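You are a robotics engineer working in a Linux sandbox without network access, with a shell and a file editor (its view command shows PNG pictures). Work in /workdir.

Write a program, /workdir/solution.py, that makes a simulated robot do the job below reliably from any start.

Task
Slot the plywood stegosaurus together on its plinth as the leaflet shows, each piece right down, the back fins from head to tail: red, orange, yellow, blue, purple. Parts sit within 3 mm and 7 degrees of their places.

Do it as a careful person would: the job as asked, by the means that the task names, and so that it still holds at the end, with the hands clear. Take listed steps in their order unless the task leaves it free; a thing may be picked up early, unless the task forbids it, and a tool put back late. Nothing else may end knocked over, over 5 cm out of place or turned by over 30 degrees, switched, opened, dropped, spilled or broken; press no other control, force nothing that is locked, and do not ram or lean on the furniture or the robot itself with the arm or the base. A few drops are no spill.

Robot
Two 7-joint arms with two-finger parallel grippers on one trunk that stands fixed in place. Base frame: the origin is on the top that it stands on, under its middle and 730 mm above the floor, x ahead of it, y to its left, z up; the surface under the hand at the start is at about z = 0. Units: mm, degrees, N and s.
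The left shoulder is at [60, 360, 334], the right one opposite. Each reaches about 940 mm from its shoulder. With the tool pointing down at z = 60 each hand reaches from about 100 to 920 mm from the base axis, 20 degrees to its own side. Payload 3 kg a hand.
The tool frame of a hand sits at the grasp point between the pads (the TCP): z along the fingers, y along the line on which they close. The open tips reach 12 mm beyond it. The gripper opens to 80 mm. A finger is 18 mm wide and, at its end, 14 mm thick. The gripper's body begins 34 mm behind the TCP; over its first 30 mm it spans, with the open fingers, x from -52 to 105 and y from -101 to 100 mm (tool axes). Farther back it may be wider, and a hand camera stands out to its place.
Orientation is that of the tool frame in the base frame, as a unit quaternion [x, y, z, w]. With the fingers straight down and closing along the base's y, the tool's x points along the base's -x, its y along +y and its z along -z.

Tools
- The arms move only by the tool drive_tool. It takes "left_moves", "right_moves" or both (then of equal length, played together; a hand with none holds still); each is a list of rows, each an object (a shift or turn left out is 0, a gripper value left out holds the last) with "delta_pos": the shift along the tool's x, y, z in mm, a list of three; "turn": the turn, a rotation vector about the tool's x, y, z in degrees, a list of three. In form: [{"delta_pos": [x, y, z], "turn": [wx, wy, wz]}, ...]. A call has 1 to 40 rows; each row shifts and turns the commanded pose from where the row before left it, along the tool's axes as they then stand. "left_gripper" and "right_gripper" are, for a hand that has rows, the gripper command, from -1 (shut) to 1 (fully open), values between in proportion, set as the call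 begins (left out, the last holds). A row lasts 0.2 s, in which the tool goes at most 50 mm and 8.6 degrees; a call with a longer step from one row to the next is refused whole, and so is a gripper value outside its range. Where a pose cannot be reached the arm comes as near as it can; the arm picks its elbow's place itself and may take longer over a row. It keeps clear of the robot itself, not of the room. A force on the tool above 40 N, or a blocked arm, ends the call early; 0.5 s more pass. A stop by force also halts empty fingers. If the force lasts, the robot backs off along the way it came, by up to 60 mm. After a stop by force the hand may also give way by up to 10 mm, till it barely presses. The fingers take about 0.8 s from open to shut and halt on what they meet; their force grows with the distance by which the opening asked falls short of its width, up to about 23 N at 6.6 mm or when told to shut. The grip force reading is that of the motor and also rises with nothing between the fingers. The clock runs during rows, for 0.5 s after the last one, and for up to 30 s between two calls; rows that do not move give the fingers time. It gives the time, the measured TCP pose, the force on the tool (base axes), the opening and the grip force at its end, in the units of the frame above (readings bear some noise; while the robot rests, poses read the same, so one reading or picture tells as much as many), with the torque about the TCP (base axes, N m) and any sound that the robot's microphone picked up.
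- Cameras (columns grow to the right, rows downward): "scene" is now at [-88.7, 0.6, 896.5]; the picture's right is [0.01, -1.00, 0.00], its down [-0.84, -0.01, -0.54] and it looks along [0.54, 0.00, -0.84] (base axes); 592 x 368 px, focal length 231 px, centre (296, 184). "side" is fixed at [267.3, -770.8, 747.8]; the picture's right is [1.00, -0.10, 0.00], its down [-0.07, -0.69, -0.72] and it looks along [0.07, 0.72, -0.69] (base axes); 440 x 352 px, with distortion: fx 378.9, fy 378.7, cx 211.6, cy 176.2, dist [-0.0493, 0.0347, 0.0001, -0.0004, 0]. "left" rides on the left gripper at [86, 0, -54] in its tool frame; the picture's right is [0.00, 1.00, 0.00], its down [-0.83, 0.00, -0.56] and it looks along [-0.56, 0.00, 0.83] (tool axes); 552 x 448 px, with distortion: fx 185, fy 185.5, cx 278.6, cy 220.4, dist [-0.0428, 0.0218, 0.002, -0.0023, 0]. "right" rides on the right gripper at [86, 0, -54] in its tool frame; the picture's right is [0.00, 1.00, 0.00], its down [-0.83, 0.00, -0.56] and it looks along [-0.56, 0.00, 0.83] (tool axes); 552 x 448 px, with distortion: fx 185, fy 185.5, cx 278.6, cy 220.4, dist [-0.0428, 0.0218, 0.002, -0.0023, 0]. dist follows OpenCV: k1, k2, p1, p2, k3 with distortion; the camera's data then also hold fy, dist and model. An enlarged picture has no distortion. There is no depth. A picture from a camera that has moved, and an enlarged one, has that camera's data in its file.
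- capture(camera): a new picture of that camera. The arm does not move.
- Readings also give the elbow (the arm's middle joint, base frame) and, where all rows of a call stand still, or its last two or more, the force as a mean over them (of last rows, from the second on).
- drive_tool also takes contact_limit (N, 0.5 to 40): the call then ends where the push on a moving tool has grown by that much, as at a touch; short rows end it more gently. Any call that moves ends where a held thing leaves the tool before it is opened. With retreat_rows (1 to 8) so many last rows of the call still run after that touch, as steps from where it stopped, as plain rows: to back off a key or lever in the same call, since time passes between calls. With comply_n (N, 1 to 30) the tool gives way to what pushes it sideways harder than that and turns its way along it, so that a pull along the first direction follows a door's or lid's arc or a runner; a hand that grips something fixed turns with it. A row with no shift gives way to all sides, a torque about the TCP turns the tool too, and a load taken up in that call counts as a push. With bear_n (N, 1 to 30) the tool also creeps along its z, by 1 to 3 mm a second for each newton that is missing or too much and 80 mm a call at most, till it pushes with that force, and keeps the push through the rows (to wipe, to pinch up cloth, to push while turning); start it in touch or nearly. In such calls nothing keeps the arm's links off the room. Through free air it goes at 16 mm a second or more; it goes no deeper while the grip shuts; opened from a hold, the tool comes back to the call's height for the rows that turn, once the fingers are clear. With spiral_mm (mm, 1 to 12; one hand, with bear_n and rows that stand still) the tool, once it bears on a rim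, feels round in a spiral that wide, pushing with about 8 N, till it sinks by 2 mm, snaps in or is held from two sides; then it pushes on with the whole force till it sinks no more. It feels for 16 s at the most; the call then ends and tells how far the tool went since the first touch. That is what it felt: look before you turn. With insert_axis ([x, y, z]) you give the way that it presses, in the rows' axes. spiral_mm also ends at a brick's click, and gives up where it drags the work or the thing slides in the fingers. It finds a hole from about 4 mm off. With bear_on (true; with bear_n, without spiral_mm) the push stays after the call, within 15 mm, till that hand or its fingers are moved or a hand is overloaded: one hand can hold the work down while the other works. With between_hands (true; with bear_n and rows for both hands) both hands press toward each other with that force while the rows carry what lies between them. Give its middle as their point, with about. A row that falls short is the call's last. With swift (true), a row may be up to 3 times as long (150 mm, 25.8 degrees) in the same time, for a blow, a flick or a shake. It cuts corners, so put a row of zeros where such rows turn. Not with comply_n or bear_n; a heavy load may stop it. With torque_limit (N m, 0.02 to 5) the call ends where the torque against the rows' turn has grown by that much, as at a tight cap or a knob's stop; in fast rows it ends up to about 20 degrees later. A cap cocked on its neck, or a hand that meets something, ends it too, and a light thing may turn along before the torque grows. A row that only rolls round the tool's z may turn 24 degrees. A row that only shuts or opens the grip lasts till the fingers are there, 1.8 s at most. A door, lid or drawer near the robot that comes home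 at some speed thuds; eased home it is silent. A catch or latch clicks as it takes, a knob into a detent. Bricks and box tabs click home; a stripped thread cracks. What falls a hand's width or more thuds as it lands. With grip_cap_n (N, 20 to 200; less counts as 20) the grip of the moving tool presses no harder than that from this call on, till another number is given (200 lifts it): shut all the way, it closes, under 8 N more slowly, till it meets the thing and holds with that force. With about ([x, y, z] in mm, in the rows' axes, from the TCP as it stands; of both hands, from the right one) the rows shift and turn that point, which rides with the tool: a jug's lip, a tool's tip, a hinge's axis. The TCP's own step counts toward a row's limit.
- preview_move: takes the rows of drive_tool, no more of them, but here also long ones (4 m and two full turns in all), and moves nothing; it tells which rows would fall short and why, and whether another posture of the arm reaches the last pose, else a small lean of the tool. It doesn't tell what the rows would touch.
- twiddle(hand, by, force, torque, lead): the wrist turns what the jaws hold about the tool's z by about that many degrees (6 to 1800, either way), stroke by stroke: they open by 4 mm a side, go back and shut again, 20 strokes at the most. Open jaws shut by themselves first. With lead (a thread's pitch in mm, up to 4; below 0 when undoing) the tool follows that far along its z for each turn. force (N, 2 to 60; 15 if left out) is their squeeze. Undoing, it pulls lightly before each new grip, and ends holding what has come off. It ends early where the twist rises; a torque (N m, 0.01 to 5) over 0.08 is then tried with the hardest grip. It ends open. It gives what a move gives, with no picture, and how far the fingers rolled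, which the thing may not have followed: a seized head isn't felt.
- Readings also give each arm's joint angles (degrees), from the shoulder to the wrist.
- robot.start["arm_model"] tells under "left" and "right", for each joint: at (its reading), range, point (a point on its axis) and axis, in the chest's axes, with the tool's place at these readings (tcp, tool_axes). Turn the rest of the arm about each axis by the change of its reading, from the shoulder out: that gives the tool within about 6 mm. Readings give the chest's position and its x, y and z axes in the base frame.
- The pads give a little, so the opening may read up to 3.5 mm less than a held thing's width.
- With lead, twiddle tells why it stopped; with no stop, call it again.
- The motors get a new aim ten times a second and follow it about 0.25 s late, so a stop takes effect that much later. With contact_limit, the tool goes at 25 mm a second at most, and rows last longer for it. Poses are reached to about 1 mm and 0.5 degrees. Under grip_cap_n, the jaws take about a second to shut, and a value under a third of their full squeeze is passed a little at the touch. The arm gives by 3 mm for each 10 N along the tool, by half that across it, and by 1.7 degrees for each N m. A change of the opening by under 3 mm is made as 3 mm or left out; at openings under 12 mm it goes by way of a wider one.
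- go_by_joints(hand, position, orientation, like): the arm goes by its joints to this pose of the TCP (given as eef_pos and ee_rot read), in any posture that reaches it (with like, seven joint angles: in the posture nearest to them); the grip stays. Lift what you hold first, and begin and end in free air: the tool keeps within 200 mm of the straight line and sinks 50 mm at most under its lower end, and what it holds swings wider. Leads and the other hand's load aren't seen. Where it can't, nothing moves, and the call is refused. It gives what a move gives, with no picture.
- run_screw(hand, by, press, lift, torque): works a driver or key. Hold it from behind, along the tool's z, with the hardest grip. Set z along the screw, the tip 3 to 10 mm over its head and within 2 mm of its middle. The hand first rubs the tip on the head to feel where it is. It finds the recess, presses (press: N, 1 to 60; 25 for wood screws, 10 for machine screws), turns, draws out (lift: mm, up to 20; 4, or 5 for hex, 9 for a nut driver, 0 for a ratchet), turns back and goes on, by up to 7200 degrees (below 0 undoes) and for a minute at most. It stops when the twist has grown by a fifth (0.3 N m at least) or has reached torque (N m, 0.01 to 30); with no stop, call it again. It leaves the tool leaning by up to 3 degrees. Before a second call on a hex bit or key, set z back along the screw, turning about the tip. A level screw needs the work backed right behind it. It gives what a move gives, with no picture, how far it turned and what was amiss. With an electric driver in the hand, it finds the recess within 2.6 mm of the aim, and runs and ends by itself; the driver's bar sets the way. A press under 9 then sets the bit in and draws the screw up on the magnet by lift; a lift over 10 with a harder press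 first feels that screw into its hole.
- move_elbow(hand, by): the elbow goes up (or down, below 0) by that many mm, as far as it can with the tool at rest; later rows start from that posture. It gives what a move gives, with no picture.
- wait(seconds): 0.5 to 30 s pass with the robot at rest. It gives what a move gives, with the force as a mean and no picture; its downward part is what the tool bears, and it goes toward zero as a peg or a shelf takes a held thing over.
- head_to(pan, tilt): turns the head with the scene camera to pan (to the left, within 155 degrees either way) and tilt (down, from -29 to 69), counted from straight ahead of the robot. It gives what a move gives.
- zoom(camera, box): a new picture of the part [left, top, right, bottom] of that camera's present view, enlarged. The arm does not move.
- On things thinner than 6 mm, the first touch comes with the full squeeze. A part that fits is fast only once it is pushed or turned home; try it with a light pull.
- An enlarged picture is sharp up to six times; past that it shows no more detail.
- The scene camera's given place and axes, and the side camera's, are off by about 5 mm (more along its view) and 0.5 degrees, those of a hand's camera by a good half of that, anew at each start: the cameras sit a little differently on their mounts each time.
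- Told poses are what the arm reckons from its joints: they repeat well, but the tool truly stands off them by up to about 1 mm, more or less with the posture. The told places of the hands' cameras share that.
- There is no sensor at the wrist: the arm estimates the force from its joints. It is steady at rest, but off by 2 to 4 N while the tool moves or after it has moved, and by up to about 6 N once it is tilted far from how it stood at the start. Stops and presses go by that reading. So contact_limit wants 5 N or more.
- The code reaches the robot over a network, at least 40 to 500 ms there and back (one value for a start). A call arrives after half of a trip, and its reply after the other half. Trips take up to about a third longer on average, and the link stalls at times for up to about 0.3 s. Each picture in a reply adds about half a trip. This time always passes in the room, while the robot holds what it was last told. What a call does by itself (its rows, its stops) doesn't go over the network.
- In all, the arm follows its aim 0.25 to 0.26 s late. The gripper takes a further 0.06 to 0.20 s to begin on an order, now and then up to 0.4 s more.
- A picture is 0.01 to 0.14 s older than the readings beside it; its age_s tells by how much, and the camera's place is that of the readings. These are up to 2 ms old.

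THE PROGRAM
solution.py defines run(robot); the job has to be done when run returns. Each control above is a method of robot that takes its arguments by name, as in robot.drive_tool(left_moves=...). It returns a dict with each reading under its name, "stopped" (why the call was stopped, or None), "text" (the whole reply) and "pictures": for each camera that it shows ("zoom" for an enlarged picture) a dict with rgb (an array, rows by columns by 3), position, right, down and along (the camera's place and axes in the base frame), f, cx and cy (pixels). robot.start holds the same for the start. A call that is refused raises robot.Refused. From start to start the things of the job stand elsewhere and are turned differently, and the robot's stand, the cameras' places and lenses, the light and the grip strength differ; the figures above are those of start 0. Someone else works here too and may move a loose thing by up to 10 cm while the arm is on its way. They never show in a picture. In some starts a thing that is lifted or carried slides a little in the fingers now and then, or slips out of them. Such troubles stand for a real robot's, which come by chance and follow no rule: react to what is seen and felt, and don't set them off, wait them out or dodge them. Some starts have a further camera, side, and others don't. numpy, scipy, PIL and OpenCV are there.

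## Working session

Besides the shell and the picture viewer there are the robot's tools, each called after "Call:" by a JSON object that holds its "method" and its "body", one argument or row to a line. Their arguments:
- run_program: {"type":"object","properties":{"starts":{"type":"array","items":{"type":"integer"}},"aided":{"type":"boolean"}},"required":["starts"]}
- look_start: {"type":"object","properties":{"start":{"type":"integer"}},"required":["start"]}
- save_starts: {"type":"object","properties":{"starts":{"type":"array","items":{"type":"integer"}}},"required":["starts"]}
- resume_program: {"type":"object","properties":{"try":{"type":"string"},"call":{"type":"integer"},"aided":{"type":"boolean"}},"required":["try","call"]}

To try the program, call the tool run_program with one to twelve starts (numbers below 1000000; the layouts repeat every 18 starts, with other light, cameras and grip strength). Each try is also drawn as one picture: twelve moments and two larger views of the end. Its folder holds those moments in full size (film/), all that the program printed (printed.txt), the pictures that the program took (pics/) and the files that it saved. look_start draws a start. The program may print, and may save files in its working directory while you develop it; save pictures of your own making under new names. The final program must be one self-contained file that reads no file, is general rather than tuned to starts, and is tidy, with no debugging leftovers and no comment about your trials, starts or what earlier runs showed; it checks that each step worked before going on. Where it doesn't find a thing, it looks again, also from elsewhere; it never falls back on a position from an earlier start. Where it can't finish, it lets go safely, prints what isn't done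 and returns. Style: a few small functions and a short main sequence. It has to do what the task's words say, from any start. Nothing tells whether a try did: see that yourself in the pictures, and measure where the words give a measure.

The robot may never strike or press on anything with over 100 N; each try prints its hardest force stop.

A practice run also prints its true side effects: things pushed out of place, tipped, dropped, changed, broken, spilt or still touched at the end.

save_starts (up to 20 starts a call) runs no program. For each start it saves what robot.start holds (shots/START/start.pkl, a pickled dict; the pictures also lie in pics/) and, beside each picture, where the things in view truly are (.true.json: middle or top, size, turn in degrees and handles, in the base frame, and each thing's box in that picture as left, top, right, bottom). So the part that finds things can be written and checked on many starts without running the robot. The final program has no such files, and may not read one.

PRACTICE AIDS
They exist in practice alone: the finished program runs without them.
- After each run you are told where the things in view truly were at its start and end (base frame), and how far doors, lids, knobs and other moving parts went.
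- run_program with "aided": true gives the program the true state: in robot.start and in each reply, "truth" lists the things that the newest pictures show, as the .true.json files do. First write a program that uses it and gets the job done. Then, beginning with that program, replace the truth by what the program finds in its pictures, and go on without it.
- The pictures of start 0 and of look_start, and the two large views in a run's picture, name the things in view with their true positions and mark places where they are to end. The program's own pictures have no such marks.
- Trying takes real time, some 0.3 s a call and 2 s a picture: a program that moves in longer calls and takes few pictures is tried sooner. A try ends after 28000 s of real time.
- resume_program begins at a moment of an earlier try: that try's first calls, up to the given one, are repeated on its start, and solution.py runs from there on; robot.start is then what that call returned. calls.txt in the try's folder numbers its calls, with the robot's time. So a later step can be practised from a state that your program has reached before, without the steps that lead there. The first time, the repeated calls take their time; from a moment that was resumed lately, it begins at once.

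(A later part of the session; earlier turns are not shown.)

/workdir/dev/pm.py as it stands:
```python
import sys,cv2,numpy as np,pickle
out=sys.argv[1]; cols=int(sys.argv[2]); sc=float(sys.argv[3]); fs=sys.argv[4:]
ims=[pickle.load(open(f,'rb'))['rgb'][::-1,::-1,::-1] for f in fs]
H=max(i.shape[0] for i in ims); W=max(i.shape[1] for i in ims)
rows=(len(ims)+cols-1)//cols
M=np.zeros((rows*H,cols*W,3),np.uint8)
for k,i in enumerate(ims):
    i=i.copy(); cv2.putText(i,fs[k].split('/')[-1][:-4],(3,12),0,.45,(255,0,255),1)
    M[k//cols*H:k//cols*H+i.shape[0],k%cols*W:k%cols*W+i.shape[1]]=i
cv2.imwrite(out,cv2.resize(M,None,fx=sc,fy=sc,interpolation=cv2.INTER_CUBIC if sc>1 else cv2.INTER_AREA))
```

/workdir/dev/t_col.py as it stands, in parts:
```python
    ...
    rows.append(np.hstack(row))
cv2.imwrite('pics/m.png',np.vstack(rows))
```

```bash
cd /workdir; cat > dev/v6.py <<'E'
import sys,pickle,cv2,numpy as np
D=pickle.load(open(f'runs/006_start{sys.argv[1]}/data.pkl','rb')); cols=int(sys.argv[2]); sc=float(sys.argv[3]); ks=sys.argv[4:]
ims=[D[k]['rgb'][...,::-1] if k[0]=='s' else D[k]['rgb'][::-1,::-1,::-1] for k in ks]
H=max(i.shape[0] for i in ims); W=max(i.shape[1] for i in ims)
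rows=(len(ims)+cols-1)//cols
M=np.zeros((rows*H,cols*W,3),np.uint8)
for k,i in enumerate(ims):
    i=i.copy(); cv2.putText(i,ks[k],(3,12),0,.45,(255,0,255),1)
    M[k//cols*H:k//cols*H+i.shape[0],k%cols*W:k%cols*W+i.shape[1]]=i
cv2.imwrite('pics/m.png',cv2.resize(M,None,fx=sc,fy=sc,interpolation=cv2.INTER_CUBIC if sc>1 else cv2.INTER_AREA))
E
python dev/v6.py 5 3 1 s0 s1 s2 leftpad leftpl0 leftpl1 leftpl3 leftover rightover; python -c "
import pickle
D=pickle.load(open('runs/006_start5/data.pkl','rb'))
for k,v in D.items():
    if isinstance(v,dict) and 'rgb' in v: print(k,v['rgb'].shape,v['f'],v['cx'],v['cy'],list(v.keys()))
print(D['s1']['truth'])
print({k:(v if k not in('pictures','arm_model','text','truth') else '') for k,v in D['start'].items()})
print({k:{a:b for a,b in v.items() if a!='rgb'} for k,v in D['start']['pictures'].items()})
"
```

```text
s0 (368, 592, 3) 525.7 470.8 193.2 ['position', 'right', 'down', 'along', 'f', 'cx', 'cy', 'age_s', 'rgb', 'truth']
s1 (368, 592, 3) 700.9 283.7 226.9 ['position', 'right', 'down', 'along', 'f', 'cx', 'cy', 'age_s', 'rgb', 'truth']
s2 (368, 592, 3) 560.7 65.4 181.5 ['position', 'right', 'down', 'along', 'f', 'cx', 'cy', 'age_s', 'rgb', 'truth']
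leftpad (449, 552, 3) 418.1 270.9 30.9 ['position', 'right', 'down', 'along', 'f', 'cx', 'cy', 'age_s', 'rgb', 'truth', 'tool', 'gap']
rightpad (449, 552, 3) 418.1 270.9 30.9 ['position', 'right', 'down', 'along', 'f', 'cx', 'cy', 'age_s', 'rgb', 'truth', 'tool', 'gap']
leftpl0 (449, 552, 3) 256.5 278.9 276.2 ['position', 'right', 'down', 'along', 'f', 'cx', 'cy', 'age_s', 'rgb', 'truth', 'tool', 'gap']
leftpl1 (449, 552, 3) 256.5 278.9 276.2 ['position', 'right', 'down', 'along', 'f', 'cx', 'cy', 'age_s', 'rgb', 'truth', 'tool', 'gap']
leftpl2 (449, 552, 3) 256.5 278.9 276.2 ['position', 'right', 'down', 'along', 'f', 'cx', 'cy', 'age_s', 'rgb', 'truth', 'tool', 'gap']
leftpl3 (449, 552, 3) 256.5 278.9 276.2 ['position', 'right', 'down', 'along', 'f', 'cx', 'cy', 'age_s', 'rgb', 'truth', 'tool', 'gap']
leftpl4 (449, 552, 3) 256.5 278.9 276.2 ['position', 'right', 'down', 'along', 'f', 'cx', 'cy', 'age_s', 'rgb', 'truth', 'tool', 'gap']
leftover (449, 552, 3) 233.2 278.1 258.6 ['position', 'right', 'down', 'along', 'f', 'cx', 'cy', 'age_s', 'rgb', 'truth', 'tool', 'gap']
rightpl0 (449, 552, 3) 256.5 278.9 276.2 ['position', 'right', 'down', 'along', 'f', 'cx', 'cy', 'age_s', 'rgb', 'truth', 'tool', 'gap']
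rightpl1 (449, 552, 3) 256.5 278.9 276.2 ['position', 'right', 'down', 'along', 'f', 'cx', 'cy', 'age_s', 'rgb', 'truth', 'tool', 'gap']
rightpl2 (449, 552, 3) 256.5 278.9 276.2 ['position', 'right', 'down', 'along', 'f', 'cx', 'cy', 'age_s', 'rgb', 'truth', 'tool', 'gap']
rightpl3 (449, 552, 3) 256.5 278.9 276.2 ['position', 'right', 'down', 'along', 'f', 'cx', 'cy', 'age_s', 'rgb', 'truth', 'tool', 'gap']
rightpl4 (449, 552, 3) 256.5 278.9 276.2 ['position', 'right', 'down', 'along', 'f', 'cx', 'cy', 'age_s', 'rgb', 'truth', 'tool', 'gap']
rightover (449, 552, 3) 233.2 278.1 258.6 ['position', 'right', 'down', 'along', 'f', 'cx', 'cy', 'age_s', 'rgb', 'truth', 'tool', 'gap']
[{'name': 'leg piece', 'centre': [374.0, 354.0, 62.0], 'size': [80.0, 9.0, 99.0], 'yaw': -13.0, 'tilt': 0, 'foot_top_z': [12.0, 111.0]}, {'name': 'leg piece', 'centre': [362.0, 300.0, 62.0], 'size': [80.0, 9.0, 99.0], 'yaw': -13.0, 'tilt': 0, 'foot_top_z': [12.0, 111.0]}, {'name': 'stegosaurus body', 'centre': [439.0, 36.0, 57.0], 'size': [335.0, 9.0, 90.0], 'yaw': -90.0, 'tilt': 0, 'foot_top_z': [12.0, 102.0]}, {'name': 'red back fin', 'centre': [349.0, -234.0, 38.0], 'size': [53.0, 9.0, 51.0], 'yaw': 33.0, 'tilt': 0, 'foot_top_z': [12.0, 63.0]}, {'name': 'orange back fin', 'centre': [421.0, -345.0, 42.0], 'size': [65.0, 9.0, 60.0], 'yaw': 33.0, 'tilt': 0, 'foot_top_z': [12.0, 72.0]}, {'name': 'yellow back fin', 'centre': [373.0, -271.0, 46.0], 'size': [76.0, 9.0, 68.0], 'yaw': 33.0, 'tilt': 0, 'foot_top_z': [12.0, 80.0]}, {'name': 'blue back fin', 'centre': [325.0, -197.0, 44.0], 'size': [71.0, 9.0, 64.0], 'yaw': 33.0, 'tilt': 0, 'foot_top_z': [12.0, 76.0]}, {'name': 'purple back fin', 'centre': [397.0, -308.0, 40.0], 'size': [58.0, 9.0, 55.0], 'yaw': 33.0, 'tilt': 0, 'foot_top_z': [12.0, 67.0]},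 {'name': 'letter p type block', 'centre': [340.0, -730.0, 12.0], 'size': [32.0, 50.0, 23.0], 'yaw': -90.0, 'tilt': 0, 'foot_top_z': [0.0, 23.0]}, {'name': 'letter o type block', 'centre': [240.0, -730.0, 12.0], 'size': [42.0, 50.0, 23.0], 'yaw': -90.0, 'tilt': 0, 'foot_top_z': [0.0, 23.0]}, {'name': 'letter d type block', 'centre': [340.0, -805.0, 12.0], 'size': [40.0, 50.0, 23.0], 'yaw': -90.0, 'tilt': 0, 'foot_top_z': [0.0, 23.0]}, {'name': 'star type block', 'centre': [240.0, -805.0, 12.0], 'size': [30.0, 50.0, 23.0], 'yaw': -90.0, 'tilt': 0, 'foot_top_z': [0.0, 23.0]}, {'name': 'star type block', 'centre': [140.0, -730.0, 12.0], 'size': [30.0, 50.0, 23.0], 'yaw': -90.0, 'tilt': 0, 'foot_top_z': [0.0, 23.0]}, {'name': 'letter t type block', 'centre': [140.0, -805.0, 12.0], 'size': [36.0, 50.0, 23.0], 'yaw': -90.0, 'tilt': 0, 'foot_top_z': [0.0, 23.0]}, {'name': 'letter n type block', 'centre': [340.0, -880.0, 12.0], 'size': [46.0, 50.0, 23.0], 'yaw': -90.0, 'tilt': 0, 'foot_top_z': [0.0, 23.0]}, {'name': 'letter u type block', 'centre': [240.0, -880.0, 12.0], 'size': [38.0, 50.0, 23.0], 'yaw': -90.0, 'tilt': 0, 'foot_top_z': [0.0, 23.0]}]
{'stopped': None, 'text': '', 'clock': 0.0, 'left_eef_pos': [607.7, 279.2, 278.0], 'left_ee_rot': [0.0, 1.0, 0.0, 0.0], 'left_wrist_force': [0.0, 0.0, 0.0], 'left_ft_torque': [0.0, 0.0, 0.0], 'left_finger_gap': 80.0, 'left_gripper_force': 0.1, 'left_joint angles': [4.3, 4.3, 4.2, 121.5, -0.4, 54.2, 8.6], 'left_elbow': [165.1, 346.1, 642.9], 'right_eef_pos': [528.3, -247.5, 258.3], 'right_ee_rot': [0.0, 1.0, 0.0, 0.0], 'right_wrist_force': [0.0, 0.0, 0.0], 'right_ft_torque': [0.0, 0.0, 0.0], 'right_finger_gap': 80.0, 'right_gripper_force': 0.1, 'right_joint angles': [8.2, -5.7, 5.3, 137.0, 0.7, 48.7, 13.0], 'right_elbow': [109.0, -344.9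, 657.0], 'chest position': [0.0, -0.1, 334.0], 'chest axes': [[1.0, -0.0002, 0.0], [0.0002, 1.0, 0.0], [0.0, 0.0, 1.0]], 'head pan, tilt': [2.7, 57.5], 'truth': '', 'pictures': '', 'arm_model': ''}
{'scene': {'position': array([-88.7,   3.4, 896.6]), 'right': array([ 0.0477, -0.9989,  0.    ]), 'down': array([-0.8421, -0.0402, -0.5378]), 'along': array([ 0.5372,  0.0256, -0.8431]), 'f': 228.5, 'cx': 296.0, 'cy': 184.0, 'age_s': 0.034}, 'right': {'position': array([ 443.3, -247.4,  312.3]), 'right': array([-6.e-04,  1.e+00,  4.e-04]), 'down': array([8.271e-01, 2.000e-04, 5.620e-01]), 'along': array([ 5.620e-01,  6.000e-04, -8.271e-01]), 'f': 185.0, 'cx': 278.6, 'cy': 220.4, 'fy': 185.5, 'dist': array([-0.0428,  0.0218,  0.002 , -0.0023,  0.    ]), 'model': 'radial', 'age_s': 0.048}, 'left': {'position': array([521.5, 280.3, 333.7]), 'right': array([-4.e-04,  1.e+00, -0.e+00]), 'down': array([8.273e-01, 3.000e-04, 5.618e-01]), 'along': array([ 5.618e-01,  2.000e-04, -8.273e-01]), 'f': 185.0, 'cx': 278.6, 'cy': 220.4, 'fy': 185.5, 'dist': array([-0.0428,  0.0218,  0.002 , -0.0023,  0.    ]), 'model': 'radial', 'age_s': 0.026}, 'side': {'position': array([206.5, 834.4, 769.3]), 'right': array([-0.9746, -0.224 ,  0.    ]), 'down': array([-0.1555,  0.6767, -0.7196]), 'along': array([ 0.1612, -0.7014, -0.6943]), 'f': 356.3, 'cx': 211.6, 'cy': 176.2, 'fy': 356.2, 'dist': array([-0.0493,  0.0347,  0.0001, -0.0004,  0.    ]), 'model': 'radial', 'age_s': 0.059}}
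```

View /workdir/pics/m.png

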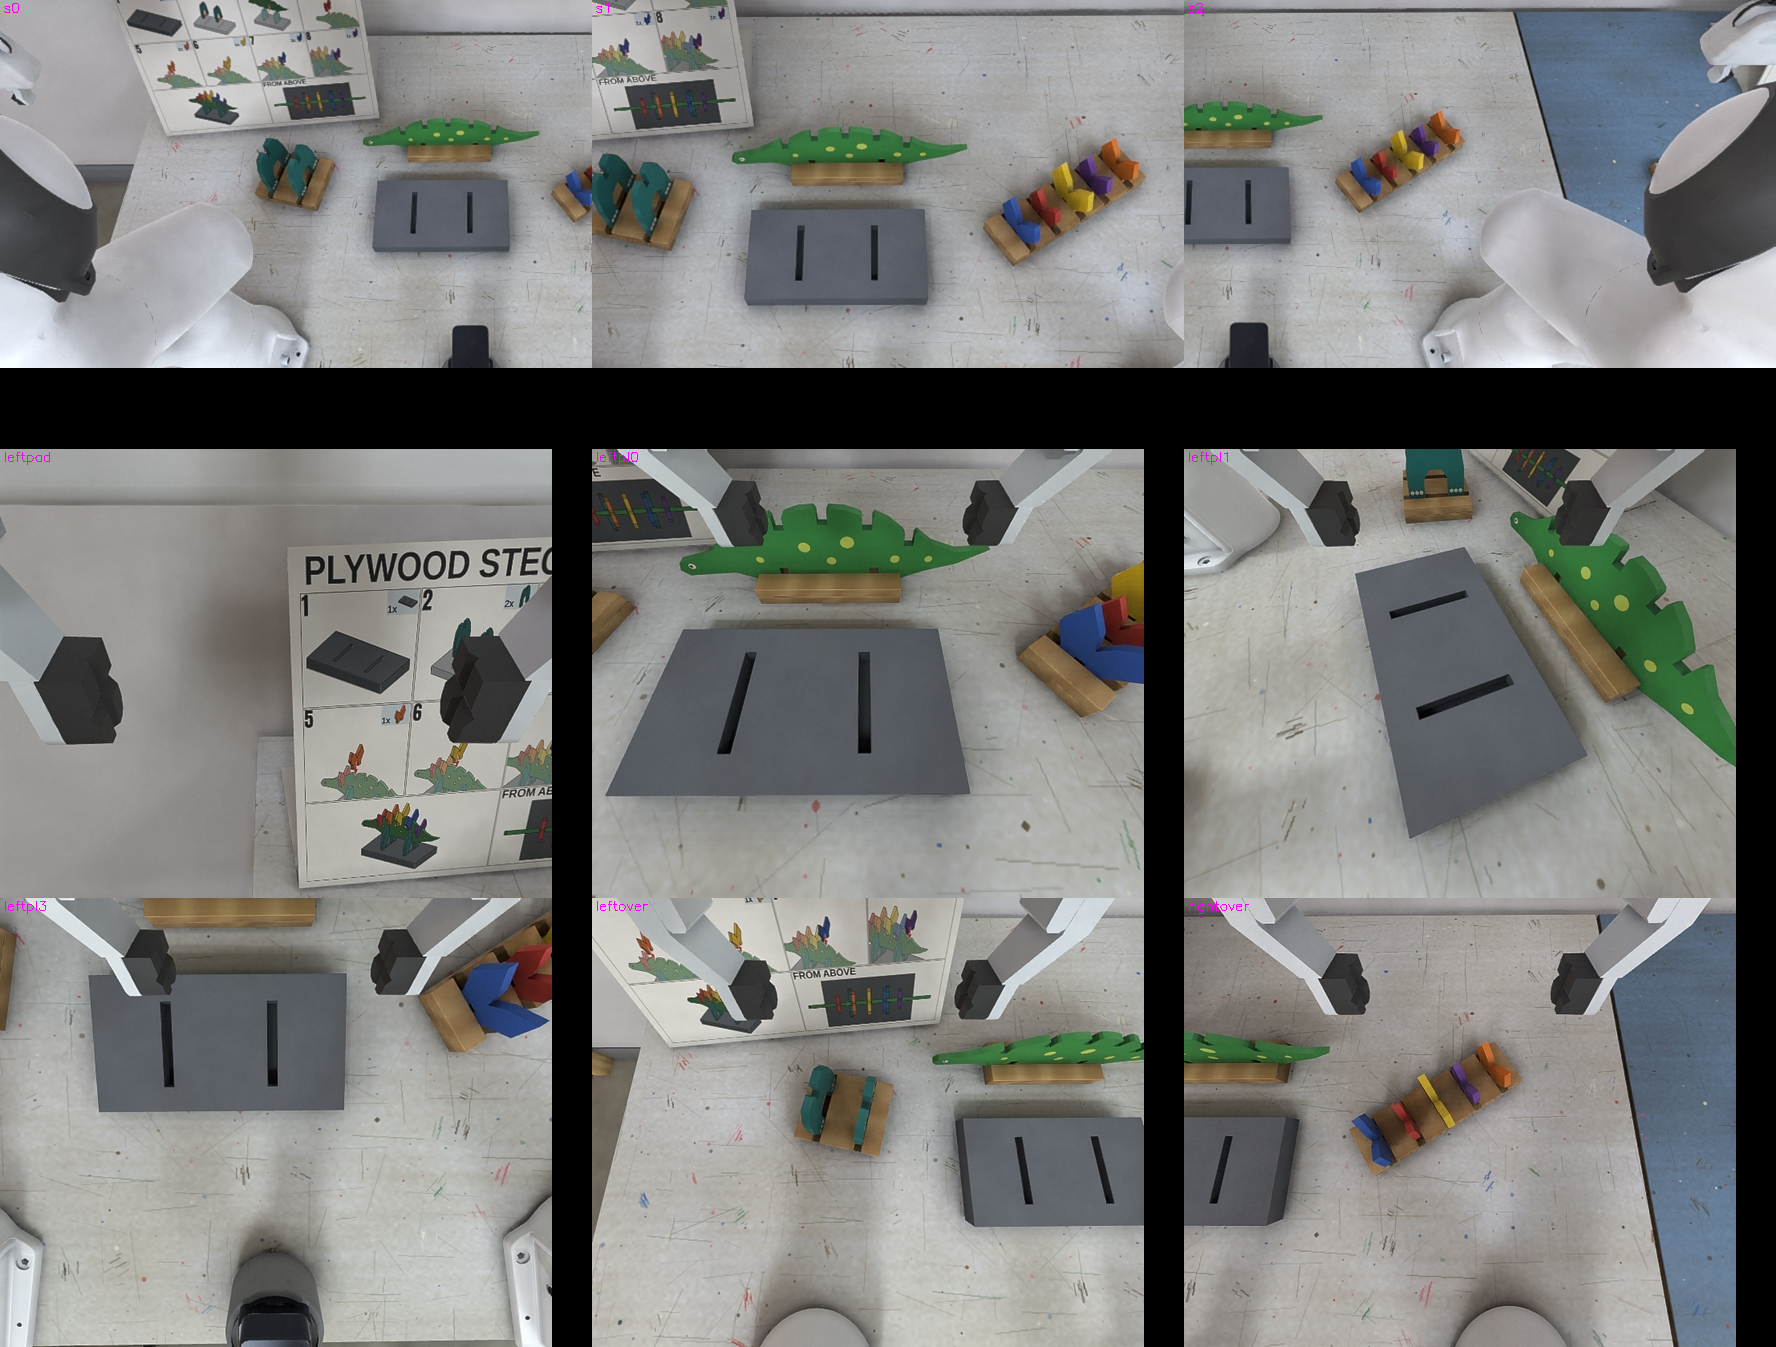

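```bash
cd /workdir; ls runs/004_start0/*.pkl | xargs -n1 basename | tr '\n' ' '; ls runs/005_start0/*.pkl | xargs -n1 basename | tr '\n' ' '; R=runs/004_start0; python dev/pm.py pics/m.png 4 .85 $R/leg_pre.pkl $R/leg_own.pkl $R/leg_ownz.pkl $R/body_ownz.pkl $R/yellow_pre.pkl $R/yellow_own.pkl $R/yellow_ownz.pkl $R/red_ownz.pkl; python - <<'E'
import pickle,cv2,numpy as np
ims=[]
for s in (0,5,14):
    D=pickle.load(open(f'runs/006_start{s}/data.pkl','rb'))
    p=D['rightpad']['rgb'][...,::-1]
    ims.append(np.hstack([p[100:330,0:150],p[100:330,400:550]]))
im=np.hstack(ims); im=(255*(im/255.)**.6).astype(np.uint8)
cv2.imwrite('pics/m2.png',cv2.resize(im,None,fx=2,fy=2,interpolation=cv2.INTER_CUBIC))
E
```

```text
blue_own.pkl blue_ownz.pkl blue_pre.pkl blue_show0.pkl body_own.pkl body_ownz.pkl body_pre.pkl body_show0.pkl body_show1.pkl body_show2.pkl body_show3.pkl body_show4.pkl body_show5.pkl leg_own.pkl leg_ownz.pkl leg_pre.pkl leg_show0.pkl leg_show1.pkl orange_own.pkl orange_ownz.pkl orange_pre.pkl orange_show0.pkl purple_own.pkl purple_ownz.pkl purple_pre.pkl purple_show0.pkl red_own.pkl red_ownz.pkl red_pre.pkl red_show0.pkl yellow_own.pkl yellow_ownz.pkl yellow_pre.pkl yellow_show0.pkl fing22.pkl fing80.pkl fing80z.pkl hand0.pkl hand1.pkl hand2.pkl hand3.pkl 
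```

View /workdir/pics/m.png

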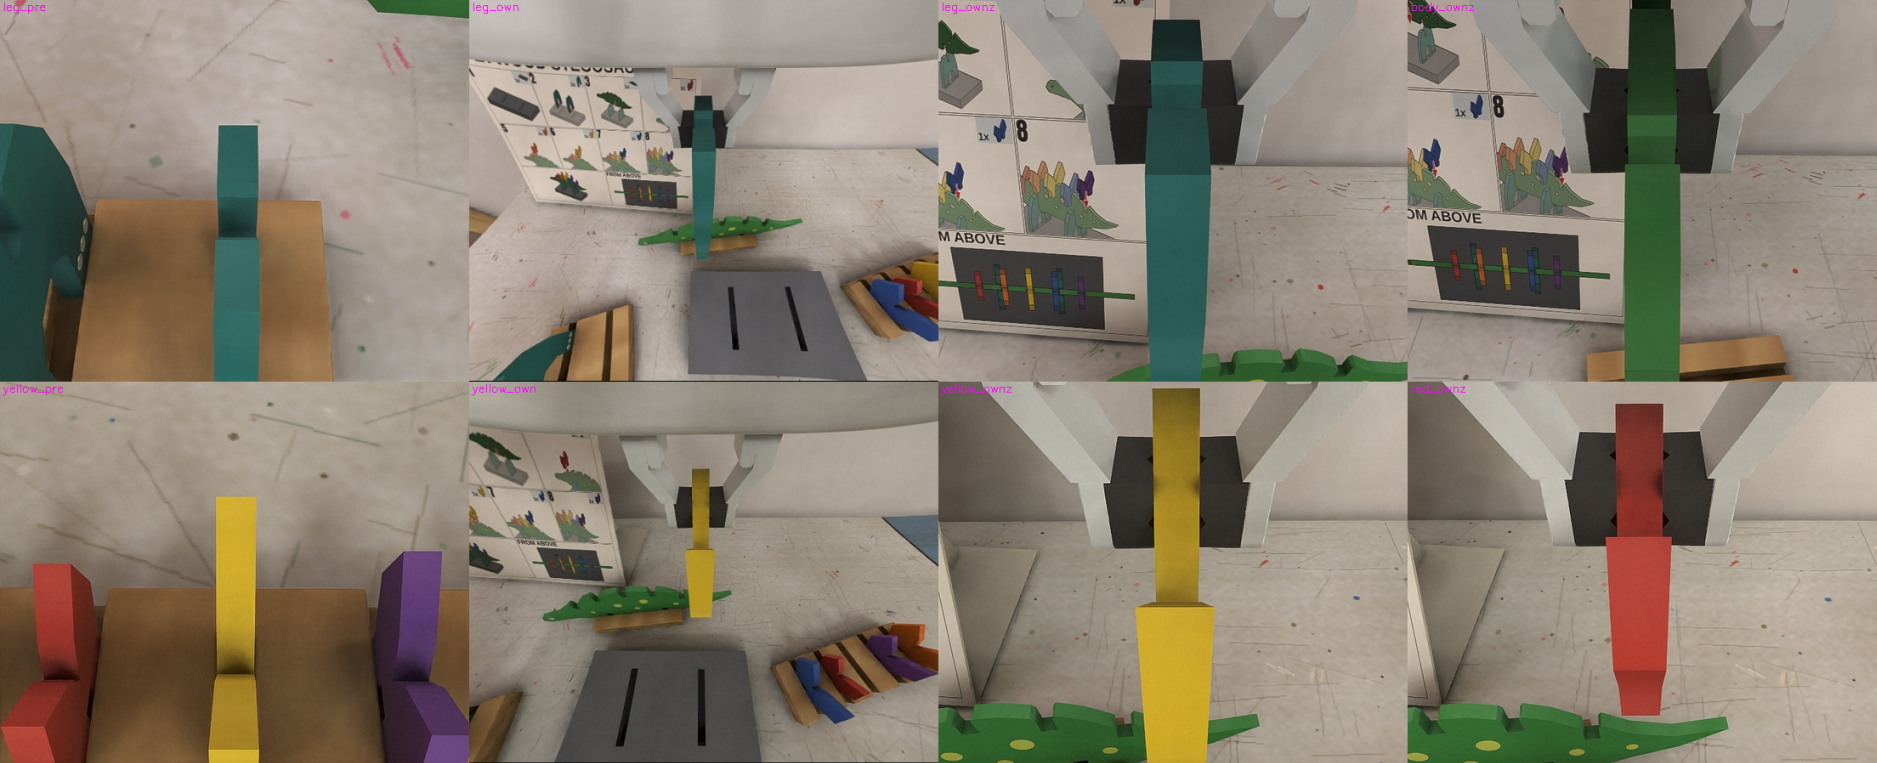

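View /workdir/pics/m2.png

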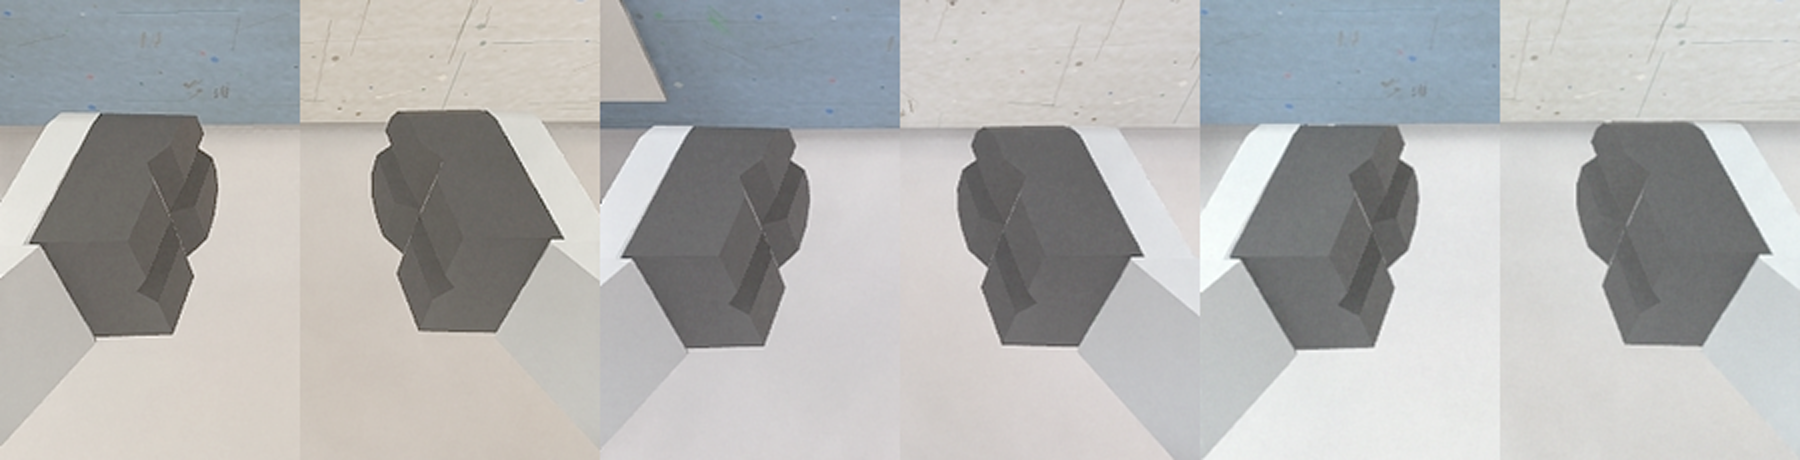

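```bash
cd /workdir; python - <<'E'
import pickle,cv2,numpy as np,glob
ims=[]
for k in range(7):
    p=pickle.load(open(f'runs/003_start0/pls{k}.pkl','rb')); print(k,p['position'],p['along'],p['f'])
    im=p['rgb'][:448][::-1,::-1,::-1]; ims.append(np.clip(255*(im/255.)**.6*1.3,0,255).astype(np.uint8))
ims.append(ims[0]*0)
cv2.imwrite('pics/m.png',cv2.resize(np.vstack([np.hstack(ims[:4]),np.hstack(ims[4:])]),None,fx=.85,fy=.85,interpolation=cv2.INTER_AREA))
E
```

```text
0 [239.5 -51.3 225.1] [ 0.561  -0.0009 -0.8278] 845.1
1 [148.7 -52.1 199.8] [ 0.6411  0.0023 -0.7674] 1059.5
2 [219.6  19.6 203.8] [ 0.3983 -0.4027 -0.8242] 837.9
3 [289.6  48.3 204.7] [-0.0035 -0.558  -0.8298] 806.4
4 [360.4  20.2 205.1] [-0.3994 -0.399  -0.8254] 852.2
5 [ 219.7 -122.3  205. ] [ 0.3972  0.3964 -0.8277] 1075.9
6 [ 288.9 -151.8  204.2] [ 0.0019  0.5601 -0.8284] 1104.6
```

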